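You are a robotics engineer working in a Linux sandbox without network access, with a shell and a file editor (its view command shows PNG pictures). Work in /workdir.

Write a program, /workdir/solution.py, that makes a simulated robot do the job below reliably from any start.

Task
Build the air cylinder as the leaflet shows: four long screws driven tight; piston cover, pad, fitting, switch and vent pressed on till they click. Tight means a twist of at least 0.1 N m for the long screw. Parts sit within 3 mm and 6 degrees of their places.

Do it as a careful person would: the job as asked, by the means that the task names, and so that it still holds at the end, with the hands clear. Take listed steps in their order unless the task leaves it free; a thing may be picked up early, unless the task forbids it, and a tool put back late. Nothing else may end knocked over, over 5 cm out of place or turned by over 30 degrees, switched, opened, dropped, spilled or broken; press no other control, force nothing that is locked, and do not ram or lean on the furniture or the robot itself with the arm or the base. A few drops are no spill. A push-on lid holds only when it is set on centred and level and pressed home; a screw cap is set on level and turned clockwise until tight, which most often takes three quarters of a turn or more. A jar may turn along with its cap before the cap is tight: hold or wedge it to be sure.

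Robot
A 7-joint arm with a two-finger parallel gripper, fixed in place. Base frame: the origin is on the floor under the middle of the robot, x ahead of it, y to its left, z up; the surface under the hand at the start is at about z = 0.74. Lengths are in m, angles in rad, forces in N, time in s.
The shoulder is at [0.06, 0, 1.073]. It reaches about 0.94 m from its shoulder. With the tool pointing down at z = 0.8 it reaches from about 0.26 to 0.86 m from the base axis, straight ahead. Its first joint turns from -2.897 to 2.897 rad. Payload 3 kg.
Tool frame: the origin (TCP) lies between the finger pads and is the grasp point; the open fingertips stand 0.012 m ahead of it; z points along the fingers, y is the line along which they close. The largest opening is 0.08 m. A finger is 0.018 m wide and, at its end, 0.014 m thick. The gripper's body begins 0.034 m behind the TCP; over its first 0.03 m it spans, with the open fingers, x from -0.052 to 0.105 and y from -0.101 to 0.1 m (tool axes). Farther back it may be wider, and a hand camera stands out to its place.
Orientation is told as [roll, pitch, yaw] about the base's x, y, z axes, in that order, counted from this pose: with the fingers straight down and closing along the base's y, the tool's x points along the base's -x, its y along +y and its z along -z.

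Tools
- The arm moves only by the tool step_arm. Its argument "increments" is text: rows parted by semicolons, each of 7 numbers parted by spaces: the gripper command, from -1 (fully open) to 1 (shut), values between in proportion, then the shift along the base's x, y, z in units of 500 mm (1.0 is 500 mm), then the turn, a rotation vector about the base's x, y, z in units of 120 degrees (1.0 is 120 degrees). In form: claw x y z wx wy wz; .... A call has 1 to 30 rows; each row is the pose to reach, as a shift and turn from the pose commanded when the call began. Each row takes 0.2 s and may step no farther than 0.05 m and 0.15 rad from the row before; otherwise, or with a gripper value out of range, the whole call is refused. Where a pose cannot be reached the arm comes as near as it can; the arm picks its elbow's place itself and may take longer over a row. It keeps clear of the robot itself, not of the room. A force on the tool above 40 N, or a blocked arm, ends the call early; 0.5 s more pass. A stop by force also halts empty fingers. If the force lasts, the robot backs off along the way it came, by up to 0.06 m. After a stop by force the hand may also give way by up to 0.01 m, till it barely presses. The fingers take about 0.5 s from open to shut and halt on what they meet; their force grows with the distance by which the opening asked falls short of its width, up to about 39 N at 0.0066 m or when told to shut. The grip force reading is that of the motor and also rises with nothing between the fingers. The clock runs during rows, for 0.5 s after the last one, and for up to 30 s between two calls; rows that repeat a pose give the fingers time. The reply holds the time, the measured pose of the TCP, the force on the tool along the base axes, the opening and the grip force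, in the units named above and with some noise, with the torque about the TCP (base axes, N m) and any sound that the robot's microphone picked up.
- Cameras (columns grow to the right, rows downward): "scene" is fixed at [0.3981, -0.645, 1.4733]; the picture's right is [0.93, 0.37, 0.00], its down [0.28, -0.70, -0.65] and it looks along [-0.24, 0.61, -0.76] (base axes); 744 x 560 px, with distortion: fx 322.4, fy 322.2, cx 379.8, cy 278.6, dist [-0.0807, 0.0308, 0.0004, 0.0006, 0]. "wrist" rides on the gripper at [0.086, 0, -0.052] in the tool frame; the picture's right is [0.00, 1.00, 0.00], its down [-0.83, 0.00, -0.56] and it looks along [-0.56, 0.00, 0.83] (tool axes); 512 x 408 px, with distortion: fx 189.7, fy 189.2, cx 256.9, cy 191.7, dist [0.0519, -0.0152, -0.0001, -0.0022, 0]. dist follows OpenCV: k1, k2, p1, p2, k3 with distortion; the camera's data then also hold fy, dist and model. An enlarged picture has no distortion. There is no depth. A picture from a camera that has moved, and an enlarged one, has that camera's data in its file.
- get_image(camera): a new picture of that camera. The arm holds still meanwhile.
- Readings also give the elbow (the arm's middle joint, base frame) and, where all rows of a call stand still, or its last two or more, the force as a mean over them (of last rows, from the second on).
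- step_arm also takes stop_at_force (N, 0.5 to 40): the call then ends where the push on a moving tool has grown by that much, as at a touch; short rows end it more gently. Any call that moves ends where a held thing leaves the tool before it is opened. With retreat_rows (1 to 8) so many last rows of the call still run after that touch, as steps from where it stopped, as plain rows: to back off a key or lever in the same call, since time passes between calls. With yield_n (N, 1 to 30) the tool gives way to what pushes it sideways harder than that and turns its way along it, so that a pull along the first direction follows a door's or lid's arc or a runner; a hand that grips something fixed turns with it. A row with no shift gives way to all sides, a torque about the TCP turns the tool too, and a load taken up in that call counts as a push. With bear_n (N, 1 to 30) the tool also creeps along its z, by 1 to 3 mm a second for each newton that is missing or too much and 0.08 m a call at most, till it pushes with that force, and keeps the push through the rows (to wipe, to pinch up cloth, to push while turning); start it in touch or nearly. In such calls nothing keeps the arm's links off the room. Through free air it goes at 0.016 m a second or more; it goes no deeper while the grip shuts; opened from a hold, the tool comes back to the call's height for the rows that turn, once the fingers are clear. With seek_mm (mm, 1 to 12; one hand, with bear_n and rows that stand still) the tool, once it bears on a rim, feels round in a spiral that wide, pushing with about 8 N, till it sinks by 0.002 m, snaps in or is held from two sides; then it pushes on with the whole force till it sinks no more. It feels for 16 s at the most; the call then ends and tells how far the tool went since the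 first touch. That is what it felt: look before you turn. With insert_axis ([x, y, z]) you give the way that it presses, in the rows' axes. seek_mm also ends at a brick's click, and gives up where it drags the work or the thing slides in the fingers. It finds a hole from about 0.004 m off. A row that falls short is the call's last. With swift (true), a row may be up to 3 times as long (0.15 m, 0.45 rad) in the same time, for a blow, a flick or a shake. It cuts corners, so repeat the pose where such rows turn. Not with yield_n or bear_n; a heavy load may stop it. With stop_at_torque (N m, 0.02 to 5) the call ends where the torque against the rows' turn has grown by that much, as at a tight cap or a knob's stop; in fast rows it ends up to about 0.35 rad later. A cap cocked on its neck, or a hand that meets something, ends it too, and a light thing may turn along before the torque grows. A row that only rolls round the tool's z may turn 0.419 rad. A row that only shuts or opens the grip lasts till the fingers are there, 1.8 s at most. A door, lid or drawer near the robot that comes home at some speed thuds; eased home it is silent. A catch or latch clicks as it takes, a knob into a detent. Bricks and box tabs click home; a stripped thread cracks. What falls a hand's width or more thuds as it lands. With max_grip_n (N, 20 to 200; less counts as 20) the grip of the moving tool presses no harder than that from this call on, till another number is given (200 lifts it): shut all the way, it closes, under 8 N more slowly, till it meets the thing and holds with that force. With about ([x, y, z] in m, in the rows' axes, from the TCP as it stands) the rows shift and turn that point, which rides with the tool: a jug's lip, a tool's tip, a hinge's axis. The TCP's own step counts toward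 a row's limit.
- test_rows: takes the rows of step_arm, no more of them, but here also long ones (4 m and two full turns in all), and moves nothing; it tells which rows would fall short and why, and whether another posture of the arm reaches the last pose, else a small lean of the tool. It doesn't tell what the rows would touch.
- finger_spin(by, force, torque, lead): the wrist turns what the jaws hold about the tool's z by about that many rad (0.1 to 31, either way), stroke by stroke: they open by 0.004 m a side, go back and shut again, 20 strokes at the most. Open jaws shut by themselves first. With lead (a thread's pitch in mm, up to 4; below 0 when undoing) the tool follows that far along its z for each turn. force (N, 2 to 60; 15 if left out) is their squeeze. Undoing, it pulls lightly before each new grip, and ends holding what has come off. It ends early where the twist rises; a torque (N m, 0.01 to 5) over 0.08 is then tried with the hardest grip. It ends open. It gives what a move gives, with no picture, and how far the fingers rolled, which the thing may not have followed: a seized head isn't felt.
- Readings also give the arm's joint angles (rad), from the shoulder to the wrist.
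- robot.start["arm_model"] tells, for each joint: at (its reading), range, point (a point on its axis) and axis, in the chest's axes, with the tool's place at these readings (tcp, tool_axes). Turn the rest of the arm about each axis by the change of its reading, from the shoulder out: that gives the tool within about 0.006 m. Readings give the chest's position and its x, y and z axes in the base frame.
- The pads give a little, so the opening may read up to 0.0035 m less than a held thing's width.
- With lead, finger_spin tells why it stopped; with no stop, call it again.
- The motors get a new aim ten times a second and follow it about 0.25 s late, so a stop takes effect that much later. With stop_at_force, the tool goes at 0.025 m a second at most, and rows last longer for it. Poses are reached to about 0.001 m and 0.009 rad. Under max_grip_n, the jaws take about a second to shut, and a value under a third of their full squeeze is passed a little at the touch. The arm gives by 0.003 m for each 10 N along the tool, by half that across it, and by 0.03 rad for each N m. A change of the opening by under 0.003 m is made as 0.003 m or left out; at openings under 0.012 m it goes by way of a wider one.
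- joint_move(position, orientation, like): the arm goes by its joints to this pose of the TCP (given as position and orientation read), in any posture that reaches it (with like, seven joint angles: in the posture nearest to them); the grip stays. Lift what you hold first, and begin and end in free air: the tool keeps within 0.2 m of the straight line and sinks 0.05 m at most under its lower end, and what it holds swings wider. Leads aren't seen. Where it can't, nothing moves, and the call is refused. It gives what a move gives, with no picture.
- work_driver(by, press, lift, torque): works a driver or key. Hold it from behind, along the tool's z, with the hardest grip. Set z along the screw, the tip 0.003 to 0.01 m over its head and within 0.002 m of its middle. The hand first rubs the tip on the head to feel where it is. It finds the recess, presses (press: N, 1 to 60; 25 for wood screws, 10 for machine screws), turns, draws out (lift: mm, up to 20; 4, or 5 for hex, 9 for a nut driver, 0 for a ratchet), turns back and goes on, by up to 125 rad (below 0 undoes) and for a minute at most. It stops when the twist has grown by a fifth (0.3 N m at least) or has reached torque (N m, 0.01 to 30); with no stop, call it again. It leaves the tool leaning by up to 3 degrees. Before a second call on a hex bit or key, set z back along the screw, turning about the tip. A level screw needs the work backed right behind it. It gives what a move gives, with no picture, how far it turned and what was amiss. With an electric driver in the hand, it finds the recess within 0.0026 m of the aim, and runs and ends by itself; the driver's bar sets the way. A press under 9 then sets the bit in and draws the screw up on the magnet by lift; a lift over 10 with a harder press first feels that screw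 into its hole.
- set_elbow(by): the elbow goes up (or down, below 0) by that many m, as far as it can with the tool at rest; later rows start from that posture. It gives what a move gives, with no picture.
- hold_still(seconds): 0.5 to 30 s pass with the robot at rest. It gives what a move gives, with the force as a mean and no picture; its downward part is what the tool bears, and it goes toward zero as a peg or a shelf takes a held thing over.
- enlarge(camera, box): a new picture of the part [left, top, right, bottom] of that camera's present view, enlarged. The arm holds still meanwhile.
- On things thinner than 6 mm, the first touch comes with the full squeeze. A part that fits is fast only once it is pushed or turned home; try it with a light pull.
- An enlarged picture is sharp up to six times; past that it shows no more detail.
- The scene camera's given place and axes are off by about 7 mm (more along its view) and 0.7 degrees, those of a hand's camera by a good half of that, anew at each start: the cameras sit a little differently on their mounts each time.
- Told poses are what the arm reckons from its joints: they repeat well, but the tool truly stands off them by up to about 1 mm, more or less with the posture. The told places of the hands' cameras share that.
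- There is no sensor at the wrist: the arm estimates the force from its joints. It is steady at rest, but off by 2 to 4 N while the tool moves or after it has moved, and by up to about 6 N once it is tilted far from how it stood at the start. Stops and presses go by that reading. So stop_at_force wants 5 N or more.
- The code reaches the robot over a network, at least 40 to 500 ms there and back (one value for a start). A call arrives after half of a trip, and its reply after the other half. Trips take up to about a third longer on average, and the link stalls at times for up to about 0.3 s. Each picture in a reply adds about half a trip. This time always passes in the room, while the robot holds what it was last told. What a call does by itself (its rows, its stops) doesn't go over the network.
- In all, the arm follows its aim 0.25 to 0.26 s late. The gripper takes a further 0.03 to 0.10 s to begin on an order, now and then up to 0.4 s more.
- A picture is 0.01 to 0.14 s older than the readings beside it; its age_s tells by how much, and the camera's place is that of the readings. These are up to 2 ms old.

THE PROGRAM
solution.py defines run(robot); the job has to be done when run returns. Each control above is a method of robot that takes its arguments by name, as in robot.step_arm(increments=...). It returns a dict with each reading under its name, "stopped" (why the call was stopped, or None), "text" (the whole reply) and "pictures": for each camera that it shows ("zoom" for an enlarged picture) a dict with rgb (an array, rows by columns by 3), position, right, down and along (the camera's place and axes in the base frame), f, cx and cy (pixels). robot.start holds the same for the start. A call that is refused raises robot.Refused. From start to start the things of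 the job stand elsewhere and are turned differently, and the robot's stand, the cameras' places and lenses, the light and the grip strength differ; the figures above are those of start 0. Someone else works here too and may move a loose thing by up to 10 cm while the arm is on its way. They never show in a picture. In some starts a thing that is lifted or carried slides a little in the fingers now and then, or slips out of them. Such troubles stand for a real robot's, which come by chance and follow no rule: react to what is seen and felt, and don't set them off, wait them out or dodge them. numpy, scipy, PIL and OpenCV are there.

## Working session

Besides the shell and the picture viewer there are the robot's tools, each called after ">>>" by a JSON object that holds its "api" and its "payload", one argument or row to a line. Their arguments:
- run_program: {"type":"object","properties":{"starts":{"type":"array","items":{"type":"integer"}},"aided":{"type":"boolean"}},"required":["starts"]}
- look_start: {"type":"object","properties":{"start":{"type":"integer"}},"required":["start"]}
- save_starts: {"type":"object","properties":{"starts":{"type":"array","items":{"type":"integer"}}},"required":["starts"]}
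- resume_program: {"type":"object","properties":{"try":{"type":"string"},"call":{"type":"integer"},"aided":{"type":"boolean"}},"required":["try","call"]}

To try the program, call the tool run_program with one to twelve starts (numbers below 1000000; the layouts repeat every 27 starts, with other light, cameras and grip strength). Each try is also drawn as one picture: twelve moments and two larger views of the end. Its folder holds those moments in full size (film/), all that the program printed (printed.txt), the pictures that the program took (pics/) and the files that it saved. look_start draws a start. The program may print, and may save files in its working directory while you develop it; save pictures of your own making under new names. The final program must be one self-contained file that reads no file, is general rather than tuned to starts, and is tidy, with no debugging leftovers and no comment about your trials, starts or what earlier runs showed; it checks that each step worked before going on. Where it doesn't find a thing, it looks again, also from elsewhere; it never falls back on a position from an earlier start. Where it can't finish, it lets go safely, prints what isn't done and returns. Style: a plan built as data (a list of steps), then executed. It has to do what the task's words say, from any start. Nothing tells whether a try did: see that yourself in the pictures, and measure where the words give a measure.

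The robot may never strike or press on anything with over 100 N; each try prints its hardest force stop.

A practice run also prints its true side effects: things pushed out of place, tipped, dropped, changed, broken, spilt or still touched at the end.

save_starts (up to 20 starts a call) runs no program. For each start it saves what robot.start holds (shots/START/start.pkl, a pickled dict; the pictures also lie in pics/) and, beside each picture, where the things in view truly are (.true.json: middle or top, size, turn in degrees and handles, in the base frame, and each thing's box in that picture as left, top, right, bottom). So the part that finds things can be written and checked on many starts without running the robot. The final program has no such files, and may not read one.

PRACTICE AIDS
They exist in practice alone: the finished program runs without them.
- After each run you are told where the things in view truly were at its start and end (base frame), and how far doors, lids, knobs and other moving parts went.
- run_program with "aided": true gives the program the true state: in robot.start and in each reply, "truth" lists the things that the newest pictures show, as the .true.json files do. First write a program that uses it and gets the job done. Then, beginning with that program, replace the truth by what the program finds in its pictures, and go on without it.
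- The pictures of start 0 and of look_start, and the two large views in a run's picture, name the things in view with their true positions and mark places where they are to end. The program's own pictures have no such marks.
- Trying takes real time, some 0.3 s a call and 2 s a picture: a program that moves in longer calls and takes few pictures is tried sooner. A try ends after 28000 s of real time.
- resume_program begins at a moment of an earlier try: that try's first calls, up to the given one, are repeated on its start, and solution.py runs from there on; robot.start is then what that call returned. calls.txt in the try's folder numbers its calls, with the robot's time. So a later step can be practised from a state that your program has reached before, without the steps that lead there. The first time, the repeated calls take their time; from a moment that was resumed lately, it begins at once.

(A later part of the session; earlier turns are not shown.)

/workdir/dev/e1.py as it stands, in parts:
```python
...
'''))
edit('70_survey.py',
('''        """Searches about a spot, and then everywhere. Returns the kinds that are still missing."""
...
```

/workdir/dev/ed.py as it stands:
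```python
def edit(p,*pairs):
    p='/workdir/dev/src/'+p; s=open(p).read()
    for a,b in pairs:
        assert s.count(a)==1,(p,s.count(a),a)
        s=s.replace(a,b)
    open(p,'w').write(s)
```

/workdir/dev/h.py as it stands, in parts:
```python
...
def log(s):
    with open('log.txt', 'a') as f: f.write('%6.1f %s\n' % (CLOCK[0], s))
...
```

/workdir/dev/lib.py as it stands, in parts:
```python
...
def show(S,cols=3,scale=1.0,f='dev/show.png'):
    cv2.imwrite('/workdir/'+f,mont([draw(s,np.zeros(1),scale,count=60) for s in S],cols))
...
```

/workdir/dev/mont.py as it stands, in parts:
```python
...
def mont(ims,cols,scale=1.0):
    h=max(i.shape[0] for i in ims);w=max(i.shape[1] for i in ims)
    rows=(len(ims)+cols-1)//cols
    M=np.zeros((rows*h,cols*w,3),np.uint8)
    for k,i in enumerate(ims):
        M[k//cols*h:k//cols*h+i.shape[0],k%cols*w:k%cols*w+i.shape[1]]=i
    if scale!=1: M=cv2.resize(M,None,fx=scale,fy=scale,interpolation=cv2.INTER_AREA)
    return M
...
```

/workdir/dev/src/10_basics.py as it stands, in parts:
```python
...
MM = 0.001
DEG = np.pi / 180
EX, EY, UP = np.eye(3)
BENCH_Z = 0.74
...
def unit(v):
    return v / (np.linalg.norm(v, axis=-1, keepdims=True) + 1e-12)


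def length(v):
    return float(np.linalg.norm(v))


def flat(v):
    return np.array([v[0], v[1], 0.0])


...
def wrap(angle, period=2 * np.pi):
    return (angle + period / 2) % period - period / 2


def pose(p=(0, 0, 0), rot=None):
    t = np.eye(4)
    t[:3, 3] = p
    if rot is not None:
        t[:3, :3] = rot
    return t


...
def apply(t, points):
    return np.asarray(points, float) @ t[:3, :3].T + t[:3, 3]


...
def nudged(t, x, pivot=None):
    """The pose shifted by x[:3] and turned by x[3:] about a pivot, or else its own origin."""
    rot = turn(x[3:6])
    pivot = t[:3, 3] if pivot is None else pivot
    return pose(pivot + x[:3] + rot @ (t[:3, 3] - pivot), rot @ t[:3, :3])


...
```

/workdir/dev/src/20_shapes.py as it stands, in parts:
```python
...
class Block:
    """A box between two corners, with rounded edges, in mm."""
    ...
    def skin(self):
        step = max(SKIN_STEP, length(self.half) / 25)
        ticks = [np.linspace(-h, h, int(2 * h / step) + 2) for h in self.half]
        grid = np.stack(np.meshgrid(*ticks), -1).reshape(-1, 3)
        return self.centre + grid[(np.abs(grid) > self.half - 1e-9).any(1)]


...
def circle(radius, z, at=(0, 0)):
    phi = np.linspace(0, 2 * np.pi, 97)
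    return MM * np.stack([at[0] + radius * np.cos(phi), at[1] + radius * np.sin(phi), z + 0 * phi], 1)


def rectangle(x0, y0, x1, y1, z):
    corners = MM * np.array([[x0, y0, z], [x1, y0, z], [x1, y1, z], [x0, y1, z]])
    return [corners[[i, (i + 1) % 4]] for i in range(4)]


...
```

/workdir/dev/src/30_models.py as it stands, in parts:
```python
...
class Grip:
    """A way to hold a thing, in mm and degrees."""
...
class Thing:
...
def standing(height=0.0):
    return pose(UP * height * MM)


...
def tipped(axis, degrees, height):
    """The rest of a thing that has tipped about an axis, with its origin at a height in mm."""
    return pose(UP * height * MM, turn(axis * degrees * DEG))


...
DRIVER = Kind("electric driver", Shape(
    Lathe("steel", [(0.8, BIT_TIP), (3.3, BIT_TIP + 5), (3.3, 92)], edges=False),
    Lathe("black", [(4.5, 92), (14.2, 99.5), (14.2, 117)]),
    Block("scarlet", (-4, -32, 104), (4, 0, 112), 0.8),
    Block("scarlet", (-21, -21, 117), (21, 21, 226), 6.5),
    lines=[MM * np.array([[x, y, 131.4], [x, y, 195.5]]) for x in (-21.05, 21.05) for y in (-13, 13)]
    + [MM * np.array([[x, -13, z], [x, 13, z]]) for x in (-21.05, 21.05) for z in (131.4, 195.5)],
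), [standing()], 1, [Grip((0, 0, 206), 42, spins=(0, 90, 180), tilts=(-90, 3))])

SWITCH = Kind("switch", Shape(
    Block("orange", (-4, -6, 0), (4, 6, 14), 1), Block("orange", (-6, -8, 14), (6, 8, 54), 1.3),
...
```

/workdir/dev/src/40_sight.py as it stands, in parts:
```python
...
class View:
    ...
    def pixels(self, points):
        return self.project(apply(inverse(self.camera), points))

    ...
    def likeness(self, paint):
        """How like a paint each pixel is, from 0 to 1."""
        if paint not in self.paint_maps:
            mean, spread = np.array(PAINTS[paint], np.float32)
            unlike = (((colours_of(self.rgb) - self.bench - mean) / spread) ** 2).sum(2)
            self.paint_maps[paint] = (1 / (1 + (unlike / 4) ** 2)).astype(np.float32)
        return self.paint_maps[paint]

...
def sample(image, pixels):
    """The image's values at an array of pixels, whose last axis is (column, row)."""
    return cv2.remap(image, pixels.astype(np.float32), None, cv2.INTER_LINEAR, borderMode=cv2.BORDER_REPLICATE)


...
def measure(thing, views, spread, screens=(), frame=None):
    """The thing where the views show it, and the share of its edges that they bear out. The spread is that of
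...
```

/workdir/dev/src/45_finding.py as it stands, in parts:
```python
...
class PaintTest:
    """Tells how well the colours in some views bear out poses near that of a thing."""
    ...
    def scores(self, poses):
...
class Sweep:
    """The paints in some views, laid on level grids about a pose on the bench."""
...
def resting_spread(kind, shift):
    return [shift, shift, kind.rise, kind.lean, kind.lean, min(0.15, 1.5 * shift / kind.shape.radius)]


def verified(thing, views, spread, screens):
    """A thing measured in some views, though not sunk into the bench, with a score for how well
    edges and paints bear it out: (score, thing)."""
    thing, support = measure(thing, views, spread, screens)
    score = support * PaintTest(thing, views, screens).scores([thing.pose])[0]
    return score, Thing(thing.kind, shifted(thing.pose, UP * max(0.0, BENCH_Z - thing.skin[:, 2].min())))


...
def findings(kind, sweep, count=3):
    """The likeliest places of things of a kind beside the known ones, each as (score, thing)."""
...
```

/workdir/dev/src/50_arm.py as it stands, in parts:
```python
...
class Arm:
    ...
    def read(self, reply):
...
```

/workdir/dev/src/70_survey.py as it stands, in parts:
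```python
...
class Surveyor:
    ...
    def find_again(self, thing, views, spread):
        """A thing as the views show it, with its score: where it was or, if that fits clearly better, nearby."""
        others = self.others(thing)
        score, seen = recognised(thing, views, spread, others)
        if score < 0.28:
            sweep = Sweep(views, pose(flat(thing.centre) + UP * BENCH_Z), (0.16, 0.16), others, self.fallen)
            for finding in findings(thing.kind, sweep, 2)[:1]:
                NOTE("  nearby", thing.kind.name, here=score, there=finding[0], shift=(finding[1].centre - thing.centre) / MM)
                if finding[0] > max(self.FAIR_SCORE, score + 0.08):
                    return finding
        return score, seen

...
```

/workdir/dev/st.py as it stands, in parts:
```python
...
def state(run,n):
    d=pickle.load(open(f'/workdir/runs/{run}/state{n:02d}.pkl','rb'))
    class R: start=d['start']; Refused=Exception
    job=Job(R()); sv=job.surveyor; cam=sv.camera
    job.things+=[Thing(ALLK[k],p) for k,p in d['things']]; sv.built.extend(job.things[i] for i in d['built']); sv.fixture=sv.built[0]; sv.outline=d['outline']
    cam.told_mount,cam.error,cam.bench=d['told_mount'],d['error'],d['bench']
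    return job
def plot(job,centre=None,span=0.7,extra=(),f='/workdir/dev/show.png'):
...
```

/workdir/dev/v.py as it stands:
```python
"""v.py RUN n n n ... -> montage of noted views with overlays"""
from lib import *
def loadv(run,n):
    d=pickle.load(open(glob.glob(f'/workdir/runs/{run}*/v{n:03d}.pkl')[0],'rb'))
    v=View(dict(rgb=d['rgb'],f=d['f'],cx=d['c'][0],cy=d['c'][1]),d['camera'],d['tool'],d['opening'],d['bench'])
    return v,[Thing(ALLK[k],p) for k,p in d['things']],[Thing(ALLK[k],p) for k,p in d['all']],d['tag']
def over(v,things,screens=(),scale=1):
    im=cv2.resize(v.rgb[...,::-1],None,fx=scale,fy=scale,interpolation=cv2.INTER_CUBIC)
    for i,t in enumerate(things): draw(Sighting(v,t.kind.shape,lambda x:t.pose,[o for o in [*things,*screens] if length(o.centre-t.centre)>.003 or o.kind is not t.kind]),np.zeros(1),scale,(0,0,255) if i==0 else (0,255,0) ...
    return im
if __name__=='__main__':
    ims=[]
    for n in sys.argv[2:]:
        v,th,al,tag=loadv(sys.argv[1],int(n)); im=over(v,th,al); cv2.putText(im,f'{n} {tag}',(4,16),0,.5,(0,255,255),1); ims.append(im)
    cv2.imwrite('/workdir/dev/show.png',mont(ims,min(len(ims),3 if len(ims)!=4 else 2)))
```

View /workdir/dev/show.png

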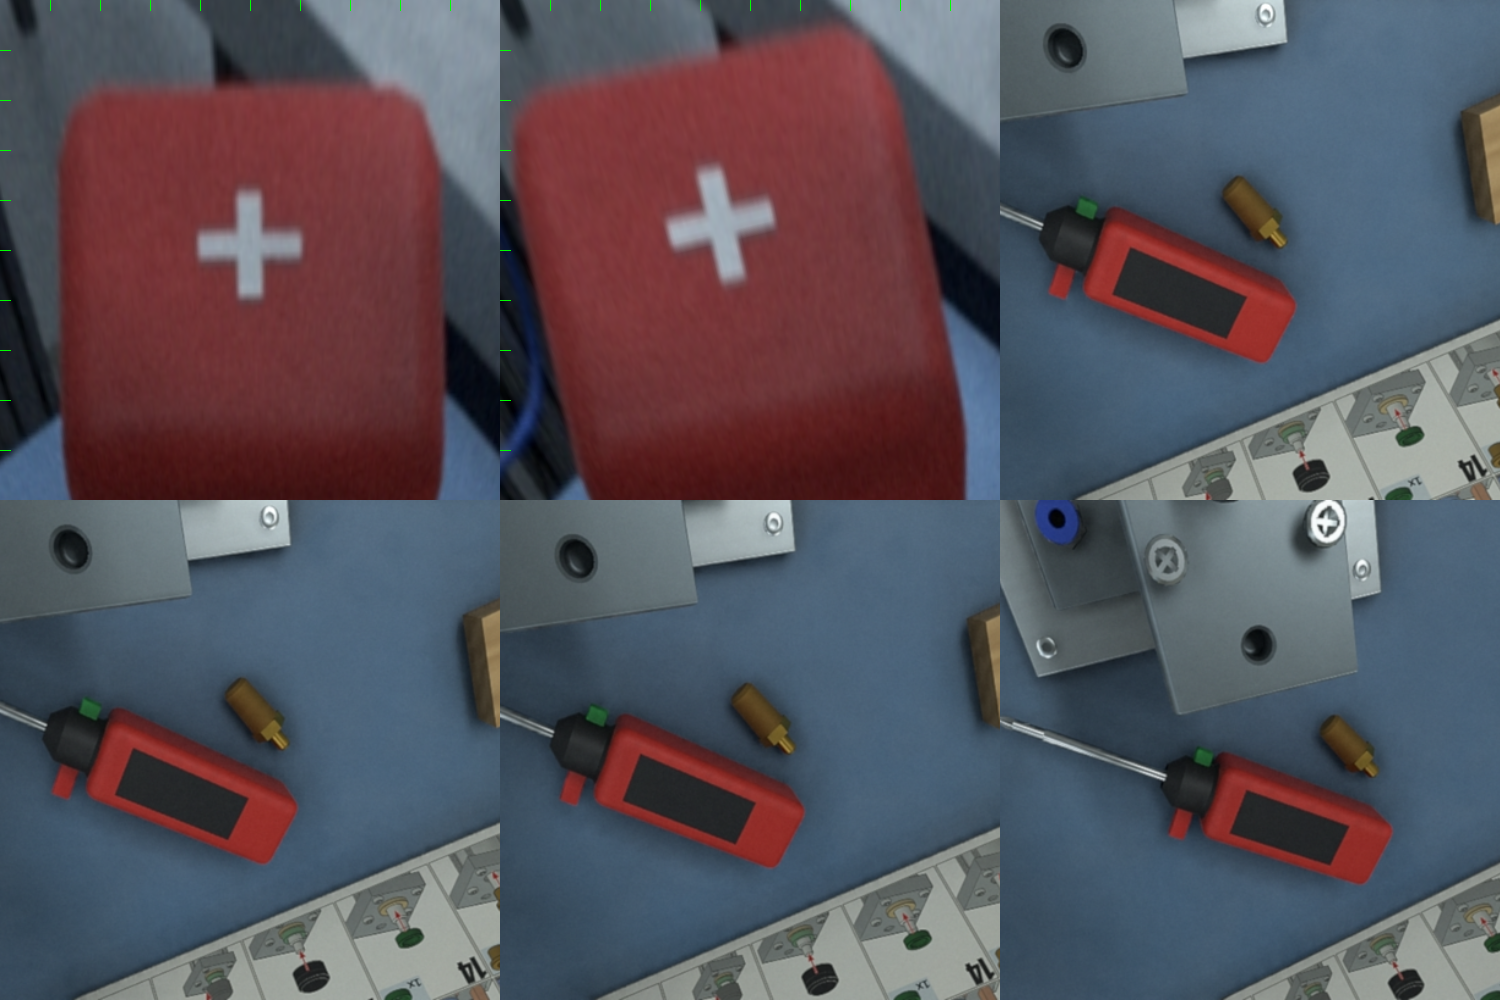

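```bash
cd /workdir; export OMP_NUM_THREADS=1 OPENBLAS_NUM_THREADS=1; rm -rf dev/src_bak4; cp -r dev/src dev/src_bak4; cat > dev/c9.py <<'EOF'
from v import *
import re
out=[]
for run in sorted(glob.glob('/workdir/runs/03[47]_start*')):
    r=run.split('/')[-1]
    ns=[int(m) for m in re.findall(r'confirm electric driver .* #(\d+)',open(run+'/log.txt').read())]
    for n in ns[:1]:
        v,th,al,tag=loadv(r,n); t=th[0]; others=[o for o in al if o.kind is not DRIVER]
        res=[]
        for dy in (-8,0,8):
            s,f=verified(Thing(DRIVER,nudged(t.pose,np.r_[0,0,0,0,0,dy*DEG])),[v],np.maximum(resting_spread(DRIVER,2.5*MM),MM)*[1,1,1,1,1,2],others)
            res.append((s,wrap(f.yaw-t.yaw)/DEG))
        sw=Sweep([v],pose(flat(t.centre)+UP*BENCH_Z),(0.16,0.16),others)
        fs=findings(DRIVER,sw,2)[:1]
        print(r,n,' '.join('%.2f/%5.1f'%x for x in res),'| nearby',['%.2f/%5.1f/%.1f'%(s,wrap(f.yaw-t.yaw)/DEG,length(f.centre-t.centre)/MM) for s,f in fs],flush=True)
EOF
(cd dev; python3 c9.py > c9a.out 2>&1); python3 - <<'EOF'
import sys; sys.path.insert(0,'dev'); from ed import edit
edit('30_models.py',('''    Block("scarlet", (-21, -21, 117), (21, 21, 226), 6.5),
    lines=[MM * np.array([[x, y, 131.4], [x, y, 195.5]]) for x in (-21.05, 21.05) for y in (-13, 13)]
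    + [MM * np.array([[x, -13, z], [x, 13, z]]) for x in (-21.05, 21.05) for z in (131.4, 195.5)],
), [standing()], 1, [Grip((0, 0, 206), 42, spins=(0, 90, 180), tilts=(-90, 3))])
''','''    Block("scarlet", (-21, -21, 117), (21, 21, 226), 6.5),
    *[Block("black", (side * 20.9, -13, 131.4), (side * 21.3, 13, 195.5)) for side in (-1, 1)],
    lines=rectangle(-5.2, -1.2, 5.2, 1.2, 226) + rectangle(-1.2, -5.2, 1.2, 5.2, 226),
), [standing()], 1, [Grip((0, 0, 206), 42, spins=(0, 90, 180), tilts=(-90, 3))],
    tumbles=[tipped(EY, 90, 21), tipped(EY, -90, 21), tipped(EX, -90, 21)])
'''))
EOF
(cd dev; python3 c9.py > c9b.out 2>&1; paste -d'\n' c9a.out c9b.out)
```

```text
034_start139 69 0.24/ -1.9 0.30/  0.0 0.19/  1.6 | nearby ['0.08/-68.3/65.8']
034_start139 69 0.16/ -1.0 0.19/  0.1 0.14/  2.0 | nearby ['0.15/-86.6/53.2']
034_start149 67 0.23/ -1.3 0.28/  0.2 0.22/  1.6 | nearby ['0.05/-90.7/64.0']
034_start149 67 0.16/ -1.0 0.19/  0.2 0.16/  1.2 | nearby ['0.04/-169.7/168.4']
034_start153 68 0.17/ -5.5 0.21/  0.4 0.09/  9.4 | nearby ['0.07/-127.8/95.4']
034_start153 68 0.16/ -2.2 0.16/  0.1 0.13/  2.5 | nearby []
034_start163 66 0.19/ -2.6 0.20/ -0.1 0.17/  2.5 | nearby ['0.07/162.5/217.6']
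034_start163 66 0.14/ -1.9 0.16/  0.1 0.14/  1.4 | nearby ['0.06/-63.1/132.4']
034_start168 66 0.18/ -5.5 0.20/  0.2 0.17/ 12.6 | nearby ['0.06/-107.5/70.0']
034_start168 66 0.16/ -2.1 0.17/  0.2 0.16/ 12.5 | nearby ['0.09/104.6/52.5']
034_start170 65 0.27/ -1.3 0.30/ -0.1 0.27/  1.3 | nearby ['0.06/-89.5/66.3']
034_start170 65 0.16/ -1.2 0.17/ -0.1 0.16/  0.8 | nearby ['0.05/107.5/69.2']
034_start173 70 0.22/ -2.1 0.28/ -0.1 0.18/  2.4 | nearby ['0.05/-97.4/72.2']
034_start173 70 0.12/ -1.8 0.16/  0.0 0.15/  1.0 | nearby ['0.08/-88.6/46.0']
034_start175 69 0.19/ -2.2 0.28/ -0.1 0.23/  1.4 | nearby ['0.07/-92.4/67.4']
034_start175 69 0.16/ -1.2 0.18/ -0.1 0.17/  0.9 | nearby ['0.06/-154.0/156.9']
034_start185 59 0.25/ -0.3 0.27/  0.3 0.26/  0.9 | nearby ['0.20/139.7/43.3']
034_start185 59 0.40/ -0.1 0.42/  0.3 0.40/  0.7 | nearby ['0.46/-179.3/11.3']
034_start186 67 0.28/ -0.7 0.30/ -0.1 0.28/  0.8 | nearby ['0.12/-17.3/4.6']
034_start186 67 0.46/ -0.5 0.47/ -0.2 0.46/  0.3 | nearby ['0.35/  2.0/0.8']
034_start187 68 0.27/ -1.4 0.32/ -0.1 0.29/  1.2 | nearby ['0.06/ 66.1/189.2']
034_start187 68 0.15/ -1.4 0.17/  0.1 0.16/  1.1 | nearby ['0.09/-69.1/67.5']
037_start204 65 0.27/-13.7 0.21/ -0.2 0.23/  7.8 | nearby ['0.14/ 89.9/219.8']
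037_start204 65 0.16/-13.7 0.17/ -0.3 0.14/  3.8 | nearby ['0.16/ 65.9/215.6']
037_start205 68 0.18/ -2.1 0.27/ -0.1 0.24/  1.3 | nearby ['0.09/-93.5/68.0']
037_start205 68 0.14/ -1.4 0.18/ -0.1 0.16/  1.1 | nearby ['0.10/ 99.3/63.7']
037_start206 68 0.22/ -1.4 0.31/ -0.1 0.27/  1.1 | nearby ['0.07/-70.3/65.5']
037_start206 68 0.17/ -0.9 0.20/ -0.0 0.18/  1.0 | nearby ['0.03/-162.3/154.3']
037_start207 66 0.20/-12.0 0.21/  0.1 0.18/ 12.4 | nearby ['0.09/-77.8/68.3']
037_start207 66 0.13/ -2.9 0.18/ -0.3 0.13/  2.9 | nearby []
037_start208 68 0.20/-13.2 0.18/  0.2 0.18/  5.4 | nearby ['0.05/-112.0/68.6']
037_start208 68 0.14/ -1.9 0.17/  0.0 0.15/  2.2 | nearby ['0.06/156.8/167.4']
037_start209 67 0.24/ -0.7 0.27/ -0.4 0.20/ 10.1 | nearby ['0.06/  2.9/76.4']
037_start209 67 0.13/ -0.7 0.10/  5.5 0.17/ 11.3 | nearby ['0.14/-64.0/141.7']
037_start210 69 0.20/ -1.0 0.22/ -0.1 0.21/  1.1 | nearby ['0.15/-24.3/46.5']
037_start210 69 0.32/ -0.5 0.33/  0.0 0.33/  0.6 | nearby ['0.13/ 11.0/41.8']
037_start211 68 0.18/ -2.2 0.25/ -0.0 0.21/  1.8 | nearby ['0.07/-76.9/69.7']
037_start211 68 0.15/ -1.0 0.19/ -0.1 0.17/  0.9 | nearby ['0.08/-80.7/116.0']
037_start212 65 0.30/ -0.7 0.33/  0.0 0.31/  0.8 | nearby ['0.15/-100.1/7.3']
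037_start212 65 0.47/ -0.4 0.48/ -0.0 0.47/  0.4 | nearby ['0.31/ -2.5/1.1']
037_start213 68 0.34/ -0.7 0.35/ -0.1 0.28/  0.6 | nearby ['0.20/-109.0/5.9']
037_start213 68 0.48/ -0.5 0.49/ -0.2 0.45/  0.2 | nearby ['0.50/ -0.3/0.1']
037_start214 66 0.27/ -1.5 0.30/ -0.1 0.24/  1.2 | nearby ['0.05/ 65.7/78.9']
037_start214 66 0.16/ -1.0 0.19/ -0.1 0.16/  1.5 | nearby ['0.05/ 73.0/81.2']
037_start215 67 0.15/ -9.2 0.19/  0.0 0.15/  4.9 | nearby ['0.11/-172.5/216.3']
037_start215 67 0.14/ -2.0 0.18/  0.4 0.16/  2.7 | nearby ['0.10/101.8/128.8']
```

```bash
cd /workdir/dev; export OMP_NUM_THREADS=1 OPENBLAS_NUM_THREADS=1; cat > c10.py <<'EOF'
from v import *
import re, lib
ims=[]
for r,n in (('037_start209',67),('037_start206',68),('037_start215',67),('037_start212',65),('037_start208',68),('037_start204',65)):
    v,th,al,tag=loadv(r,n); t=th[0]; others=[o for o in al if o.kind is not DRIVER]
    f,sup=measure(t,[v],np.maximum(resting_spread(DRIVER,1.5*MM),MM),others)
    pt=PaintTest(f,[v],others); s=''
    im=over(v,[f],others,1)
    for (paints,group),col in zip(pt.groups,[(0,0,0),(255,0,255),(255,255,0),(255,255,255)]):
        for view,points in group:
            px=view.pixels(apply(f.pose,points)); l=np.max([sample(view.likeness(p),px[None]) for p in paints],0)[0]
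            s+=' %s n%d %.2f'%(paints[0] if len(paints)==1 else 'around',len(points),l.mean())
            for p in px: cv2.circle(im,tuple(p.astype(int)),2,col,-1)
    print(r,'support %.2f paint %.2f'%(sup,pt.scores([f.pose])[0]),s); ims.append(im)
cv2.imwrite('/workdir/dev/show.png',mont(ims,3))
EOF
python3 c10.py
```

```text
037_start209 support 0.36 paint 0.35  black n134 0.02 scarlet n169 0.57 steel n1 0.00 around n149 0.22
037_start206 support 0.59 paint 0.35  black n33 0.00 scarlet n171 0.62 around n120 0.17
037_start215 support 0.54 paint 0.34  black n34 0.03 scarlet n166 0.54 around n206 0.34
037_start212 support 0.75 paint 0.63  black n88 0.54 scarlet n127 0.59 around n63 0.31
037_start208 support 0.53 paint 0.33  black n33 0.03 scarlet n163 0.42 around n218 0.32
037_start204 support 0.53 paint 0.32  black n32 0.05 scarlet n148 0.44 around n208 0.45
```

View /workdir/dev/show.png

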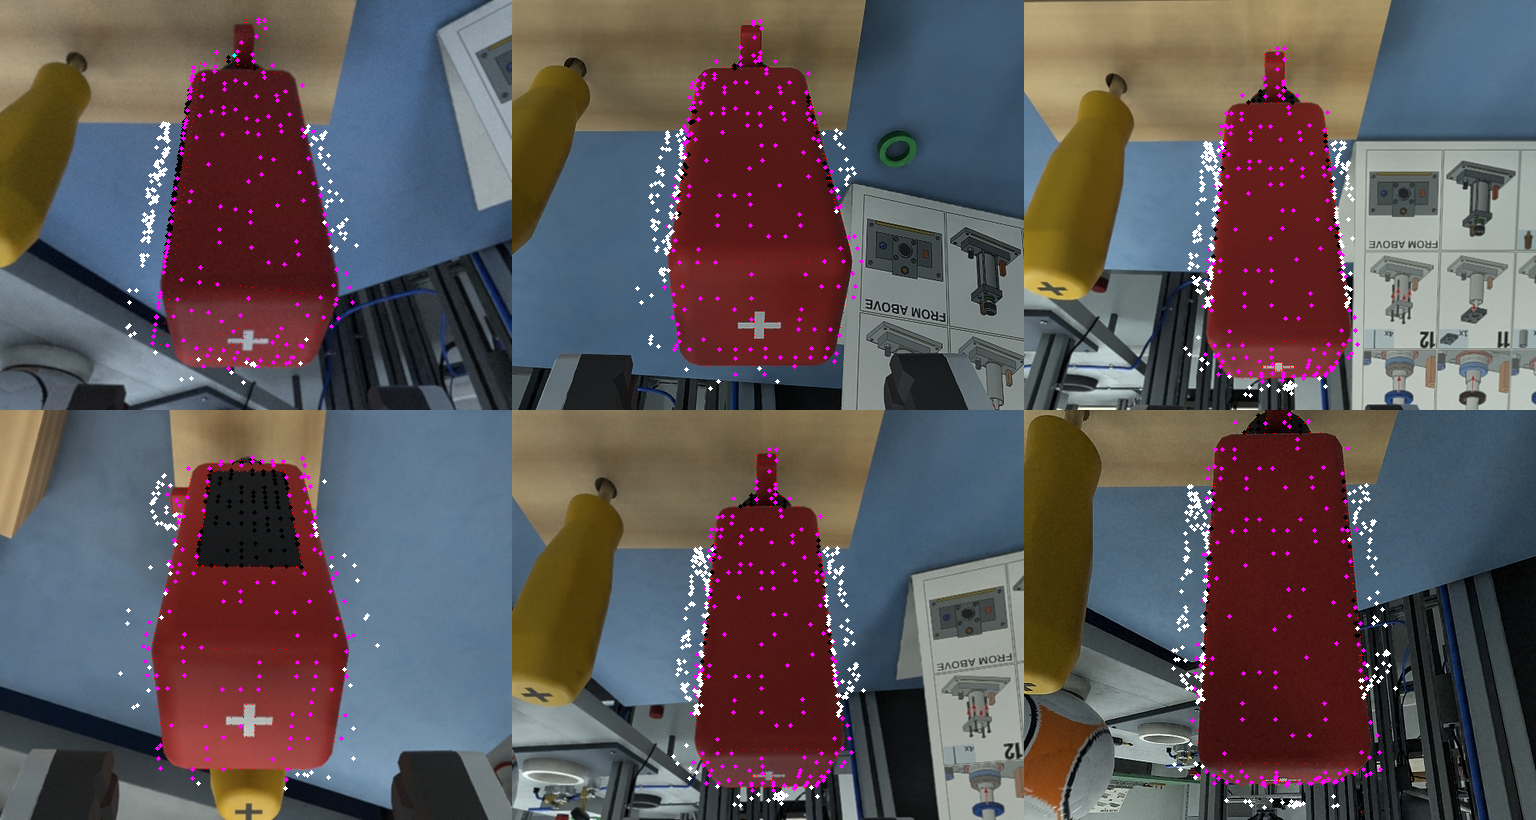

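```bash
cd /workdir; export OMP_NUM_THREADS=1 OPENBLAS_NUM_THREADS=1; python3 - <<'EOF'
import sys; sys.path.insert(0,'dev'); from ed import edit
edit('30_models.py',('''    *[Block("black", (side * 20.9, -13, 131.4), (side * 21.3, 13, 195.5)) for side in (-1, 1)],
    lines=rectangle(-5.2, -1.2, 5.2, 1.2, 226) + rectangle(-1.2, -5.2, 1.2, 5.2, 226),
''','''    lines=rectangle(-5.2, -1.2, 5.2, 1.2, 226) + rectangle(-1.2, -5.2, 1.2, 5.2, 226)
    + [side[:, ::-1] for x in (-21.05, 21.05) for side in rectangle(131.4, -13, 195.5, 13, x)],
'''))
edit('20_shapes.py',('''        return self.centre + grid[(np.abs(grid) > self.half - 1e-9).any(1)]
''','''        grid = grid[(np.abs(grid) > self.half - 1e-9).any(1)]
        core = np.clip(grid, self.rounding - self.half, self.half - self.rounding)
        return self.centre + core + self.rounding * unit(grid - core)
'''))
EOF
(cd dev; python3 c9.py > c9b.out 2>&1; paste -d'\n' c9a.out c9b.out)
```

```text
034_start139 69 0.24/ -1.9 0.30/  0.0 0.19/  1.6 | nearby ['0.08/-68.3/65.8']
034_start139 69 0.33/ -0.8 0.36/  0.1 0.27/  0.8 | nearby ['0.06/-69.7/64.0']
034_start149 67 0.23/ -1.3 0.28/  0.2 0.22/  1.6 | nearby ['0.05/-90.7/64.0']
034_start149 67 0.28/ -0.8 0.32/  0.2 0.27/  1.2 | nearby ['0.05/125.9/157.0']
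034_start153 68 0.17/ -5.5 0.21/  0.4 0.09/  9.4 | nearby ['0.07/-127.8/95.4']
034_start153 68 0.19/ -2.5 0.20/  0.3 0.16/  3.1 | nearby ['0.06/ 64.1/81.6']
034_start163 66 0.19/ -2.6 0.20/ -0.1 0.17/  2.5 | nearby ['0.07/162.5/217.6']
034_start163 66 0.22/ -2.0 0.25/ -0.0 0.20/  1.4 | nearby ['0.07/151.1/221.3']
034_start168 66 0.18/ -5.5 0.20/  0.2 0.17/ 12.6 | nearby ['0.06/-107.5/70.0']
034_start168 66 0.18/ -2.5 0.22/  0.1 0.15/  9.4 | nearby ['0.10/-76.8/61.6']
034_start170 65 0.27/ -1.3 0.30/ -0.1 0.27/  1.3 | nearby ['0.06/-89.5/66.3']
034_start170 65 0.34/ -1.0 0.36/ -0.1 0.33/  0.8 | nearby ['0.03/ 90.9/83.3']
034_start173 70 0.22/ -2.1 0.28/ -0.1 0.18/  2.4 | nearby ['0.05/-97.4/72.2']
034_start173 70 0.27/ -1.3 0.32/ -0.0 0.24/  1.4 | nearby ['0.06/128.2/181.8']
034_start175 69 0.19/ -2.2 0.28/ -0.1 0.23/  1.4 | nearby ['0.07/-92.4/67.4']
034_start175 69 0.24/ -1.4 0.33/ -0.1 0.29/  0.8 | nearby ['0.08/-80.8/68.1']
034_start185 59 0.25/ -0.3 0.27/  0.3 0.26/  0.9 | nearby ['0.20/139.7/43.3']
034_start185 59 0.27/ -0.2 0.29/  0.3 0.28/  0.9 | nearby ['0.25/130.9/25.2']
034_start186 67 0.28/ -0.7 0.30/ -0.1 0.28/  0.8 | nearby ['0.12/-17.3/4.6']
034_start186 67 0.31/ -0.6 0.32/ -0.1 0.31/  0.5 | nearby ['0.13/166.8/7.0']
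034_start187 68 0.27/ -1.4 0.32/ -0.1 0.29/  1.2 | nearby ['0.06/ 66.1/189.2']
034_start187 68 0.34/ -1.1 0.39/ -0.0 0.35/  1.1 | nearby ['0.04/ 86.3/79.1']
037_start204 65 0.27/-13.7 0.21/ -0.2 0.23/  7.8 | nearby ['0.14/ 89.9/219.8']
037_start204 65 0.28/-13.7 0.22/ -0.1 0.22/  7.6 | nearby ['0.14/ 55.8/212.1']
037_start205 68 0.18/ -2.1 0.27/ -0.1 0.24/  1.3 | nearby ['0.09/-93.5/68.0']
037_start205 68 0.23/ -1.6 0.32/ -0.1 0.29/  0.9 | nearby ['0.08/-78.4/66.6']
037_start206 68 0.22/ -1.4 0.31/ -0.1 0.27/  1.1 | nearby ['0.07/-70.3/65.5']
037_start206 68 0.27/ -0.9 0.37/ -0.1 0.34/  0.7 | nearby ['0.08/-94.5/88.2']
037_start207 66 0.20/-12.0 0.21/  0.1 0.18/ 12.4 | nearby ['0.09/-77.8/68.3']
037_start207 66 0.16/ -2.5 0.22/  0.5 0.15/  3.4 | nearby ['0.07/-82.1/92.4']
037_start208 68 0.20/-13.2 0.18/  0.2 0.18/  5.4 | nearby ['0.05/-112.0/68.6']
037_start208 68 0.20/-13.2 0.21/  0.2 0.19/  2.6 | nearby ['0.06/ 16.6/124.2']
037_start209 67 0.24/ -0.7 0.27/ -0.4 0.20/ 10.1 | nearby ['0.06/  2.9/76.4']
037_start209 67 0.23/ -0.8 0.14/  4.6 0.23/ 10.8 | nearby ['0.07/102.7/70.9']
037_start210 69 0.20/ -1.0 0.22/ -0.1 0.21/  1.1 | nearby ['0.15/-24.3/46.5']
037_start210 69 0.23/ -0.7 0.24/ -0.0 0.23/  1.0 | nearby ['0.21/105.5/14.4']
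037_start211 68 0.18/ -2.2 0.25/ -0.0 0.21/  1.8 | nearby ['0.07/-76.9/69.7']
037_start211 68 0.21/ -1.4 0.28/ -0.0 0.25/  1.2 | nearby ['0.06/ 76.9/73.4']
037_start212 65 0.30/ -0.7 0.33/  0.0 0.31/  0.8 | nearby ['0.15/-100.1/7.3']
037_start212 65 0.34/ -0.6 0.36/ -0.0 0.34/  0.5 | nearby ['0.24/-104.9/8.4']
037_start213 68 0.34/ -0.7 0.35/ -0.1 0.28/  0.6 | nearby ['0.20/-109.0/5.9']
037_start213 68 0.36/ -0.6 0.37/ -0.0 0.30/  0.6 | nearby ['0.13/ 96.4/10.7']
037_start214 66 0.27/ -1.5 0.30/ -0.1 0.24/  1.2 | nearby ['0.05/ 65.7/78.9']
037_start214 66 0.34/ -1.0 0.35/ -0.1 0.30/  0.9 | nearby ['0.04/112.5/188.6']
037_start215 67 0.15/ -9.2 0.19/  0.0 0.15/  4.9 | nearby ['0.11/-172.5/216.3']
037_start215 67 0.20/-12.2 0.20/  0.3 0.18/  3.1 | nearby ['0.10/-170.9/216.1']
```

```bash
cd /workdir; python3 - <<'EOF'
import re,glob
rows=[]
for f in sorted(glob.glob('runs/03[3-7]*/log.txt')):
    for l in open(f):
        m=re.search(r'nearby (.*) here=([\d.]+) there=([\d.]+) shift=\[(.*)\]',l)
        if m:
            h,t=float(m[2]),float(m[3]); s=[float(x) for x in m[4].split()]; d=sum(x*x for x in s)**.5
            if t>max(.22,h+.08): rows.append((round(t/max(h,.01),2),f.split('/')[1],l.split()[0],m[1],h,t,round(d,1)))
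for r in sorted(rows): print(r)
EOF
grep -n "pad" runs/037_start207/log.txt | cut -c1-170 | head -70
```

```text
(1.43, '037_start209', '577.6', 'electric driver', 0.23, 0.33, 1.9)
(1.44, '033_start139', '572.0', 'long screw', 0.27, 0.39, 0.8)
(1.53, '034_start185', '1041.9', 'front cap', 0.15, 0.23, 36.6)
(1.59, '033_start139', '795.1', 'long screw', 0.17, 0.27, 42.5)
(1.65, '033_start139', '799.8', 'long screw', 0.17, 0.28, 16.0)
(1.67, '033_start139', '776.6', 'long screw', 0.18, 0.3, 37.7)
(1.95, '037_start209', '1034.0', 'electric driver', 0.2, 0.39, 4.3)
(2.08, '034_start157', '716.3', 'front cap', 0.26, 0.54, 12.5)
(2.25, '033_start139', '790.4', 'long screw', 0.12, 0.27, 61.7)
(2.64, '033_start139', '809.3', 'long screw', 0.11, 0.29, 82.0)
(2.68, '034_start185', '569.7', 'front cap', 0.22, 0.59, 4.9)
(3.0, '033_start156', '982.7', 'long screw', 0.08, 0.24, 81.2)
(3.7, '033_start156', '778.9', 'long screw', 0.1, 0.37, 92.3)
(4.0, '034_start157', '643.8', 'front cap', 0.13, 0.52, 17.9)
(4.11, '034_start157', '688.4', 'front cap', 0.09, 0.37, 30.4)
(5.67, '034_start157', '531.0', 'vent', 0.09, 0.51, 13.5)
(8.33, '034_start163', '260.5', 'seal', 0.06, 0.5, 12.6)
(51.0, '034_start163', '264.1', 'seal', 0.01, 0.51, 82.0)
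19:  24.1   found pad score=0.39 at=[885.48 130.68 751.76]
21:  24.1 found: fixture, cap holder, leaflet, leaflet, driver rack, electric driver, hand driver, switch rack, switch, screw rack, long screw, long screw, long screw, lo
41:  24.1 rehearsed pad cost=NONE
259: 420.7   confirm pad score=0.35 shift=[-0.13 -0.23 0.01]
275: 449.8   confirm pad score=0.36 shift=[-0.29 0.13 0.01]
289: 476.2   confirm pad score=0.33 shift=[0.26 0.35 -0.01]
303: 503.2   confirm pad score=0.37 shift=[-0.15 -0.30 0.00]
386: 697.2 == STATE 28 call 441 real 1700: put the pad in its place
387: 697.2 making room for pad 
388: 697.2 Drag pad cost=5.17 opening=80.00 tilt=-5.00
389: 704.5   confirm pad score=0.34 shift=[0.23 -0.03 -0.01]
390: 706.3   confirm pad score=0.41 shift=[0.33 0.28 0.05] #85
393: 718.3 dragged pad height=-1.16 push=6.50 force=[3.70 -2.60 6.30] went=[-75.10 63.30 -0.30]
394: 719.7   confirm pad score=0.34 shift=[5.05 -3.21 -0.32]
395: 719.7 making room for pad 
396: 719.7 Drag pad cost=2.01 opening=80.00 tilt=0.00
397: 724.2   confirm pad score=0.31 shift=[-0.19 -0.31 -0.01]
398: 725.8   confirm pad score=0.38 shift=[0.51 0.43 -0.13] #86
401: 737.9 dragged pad height=-1.27 push=5.90 force=[1.90 -7.40 9.20] went=[-74.40 61.80 0.00]
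402: 739.3   confirm pad score=0.36 shift=[13.49 -6.87 -0.34]
403: 739.3 making room for pad 
404: 739.3 Drag pad cost=1.81 opening=80.00 tilt=5.00
405: 746.0   confirm pad score=0.35 shift=[-0.10 0.07 -0.01]
406: 747.6   confirm pad score=0.41 shift=[0.60 -0.06 -0.02] #87
409: 759.2 dragged pad height=-1.06 push=3.90 force=[-0.10 -1.20 0.40] went=[-49.70 87.40 -3.10]
410: 760.6   nearby pad here=0.04 there=0.21 shift=[35.46 -50.77 0.43]
411: 760.6   confirm pad score=0.04 shift=[-9.19 -0.40 0.47] #88
412: 781.8   found pad score=0.22 at=[735.69 283.54 751.77]
413: 781.8 rehearsed pad cost=[0.77 0.05]
414: 781.8 plan pad cost=[0.77 0.05] fall=0.00 tilt=[5.00 5.00]
415: 786.3   nearby pad here=0.14 there=0.16 shift=[4.92 -4.03 0.02]
416: 786.3   confirm pad score=0.14 shift=[2.46 -0.75 0.01] #89
417: 788.7   nearby pad here=0.16 there=0.15 shift=[2.28 0.01 0.89]
418: 788.7   confirm pad score=0.16 shift=[0.74 -0.95 0.03] #90
419: 793.3 grip pad short=0.10 opening=30.60 width=36.00
420: 795.8 TROUBLE the pad has gone astray 
421: 800.0   found pad score=0.34 at=[736.63 282.23 757.98]
422: 800.0 rehearsed pad cost=[2.82 0.88]
423: 800.0 plan pad cost=[2.82 0.88] fall=0.00 tilt=[4.85 -85.02]
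424: 809.9   confirm pad score=0.30 shift=[-0.89 1.44 0.07]
425: 811.7   confirm pad score=0.29 shift=[-0.50 -0.18 0.29] #91
426: 816.0 grip pad short=-0.25 opening=33.80 width=36.00
499: 964.6 TROUBLE the pad does not go in 
500: 976.1   confirm pad score=0.40 shift=[-3.36 -0.69 0.05]
501: 976.1 rehearsed pad cost=[2.09 0.78]
502: 976.1 plan pad cost=[2.09 0.78] fall=0.00 tilt=[4.62 -85.02]
503: 979.6   confirm pad score=0.34 shift=[0.24 -0.43 -0.04]
504: 981.5   confirm pad score=0.35 shift=[-0.45 0.77 0.17] #108
505: 985.6 grip pad short=-0.63 opening=33.60 width=36.00
577:1120.8 TROUBLE the pad does not go in 
578:1131.6   confirm pad score=0.39 shift=[-1.95 0.46 0.64]
579:1131.6 rehearsed pad cost=[2.45 0.75]
580:1131.6 plan pad cost=[2.45 0.75] fall=0.00 tilt=[-4.41 85.02]
581:1143.0   confirm pad score=0.34 shift=[0.58 -0.33 -0.04]
582:1145.0   confirm pad score=0.32 shift=[0.53 -0.28 -0.06] #125
583:1149.0 grip pad short=-0.00 opening=33.80 width=36.00
589:1165.1 locate pad score=0.69 off=[-0.21 0.44 -0.58] lean=0.07 yaw=0.00 shift=[-0.25 0.37 -0.10] #128
590:1165.1 == STATE 29 call 729 real 2929: press the pad on till it clicks
```

```bash
cd /workdir; export OMP_NUM_THREADS=1 OPENBLAS_NUM_THREADS=1; python3 - <<'EOF'
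import sys; sys.path.insert(0,'dev'); from ed import edit
edit('70_survey.py',('if finding[0] > max(self.FAIR_SCORE, score + 0.08):','if finding[0] > max(self.FAIR_SCORE, 1.7 * score):'))
EOF
cd dev; cat > c7.py <<'EOF'
from st import *
job=state('037_start207',1); plot(job,None,0.7,f='/workdir/dev/m0.png')
job=state('037_start207',28); plot(job,None,0.7,extra=[np.array([[.8104,.194,.8],[.736,.256,.8],[.736,.283,.8]])+d for d in np.random.normal(size=(20,3))*.002],f='/workdir/dev/m6.png')
cv2.imwrite('/workdir/dev/show.png',np.vstack([cv2.imread('/workdir/dev/m0.png')[:600],cv2.imread('/workdir/dev/m6.png')[:600]]))
EOF
python3 c7.py
```

```text
(no output)
```

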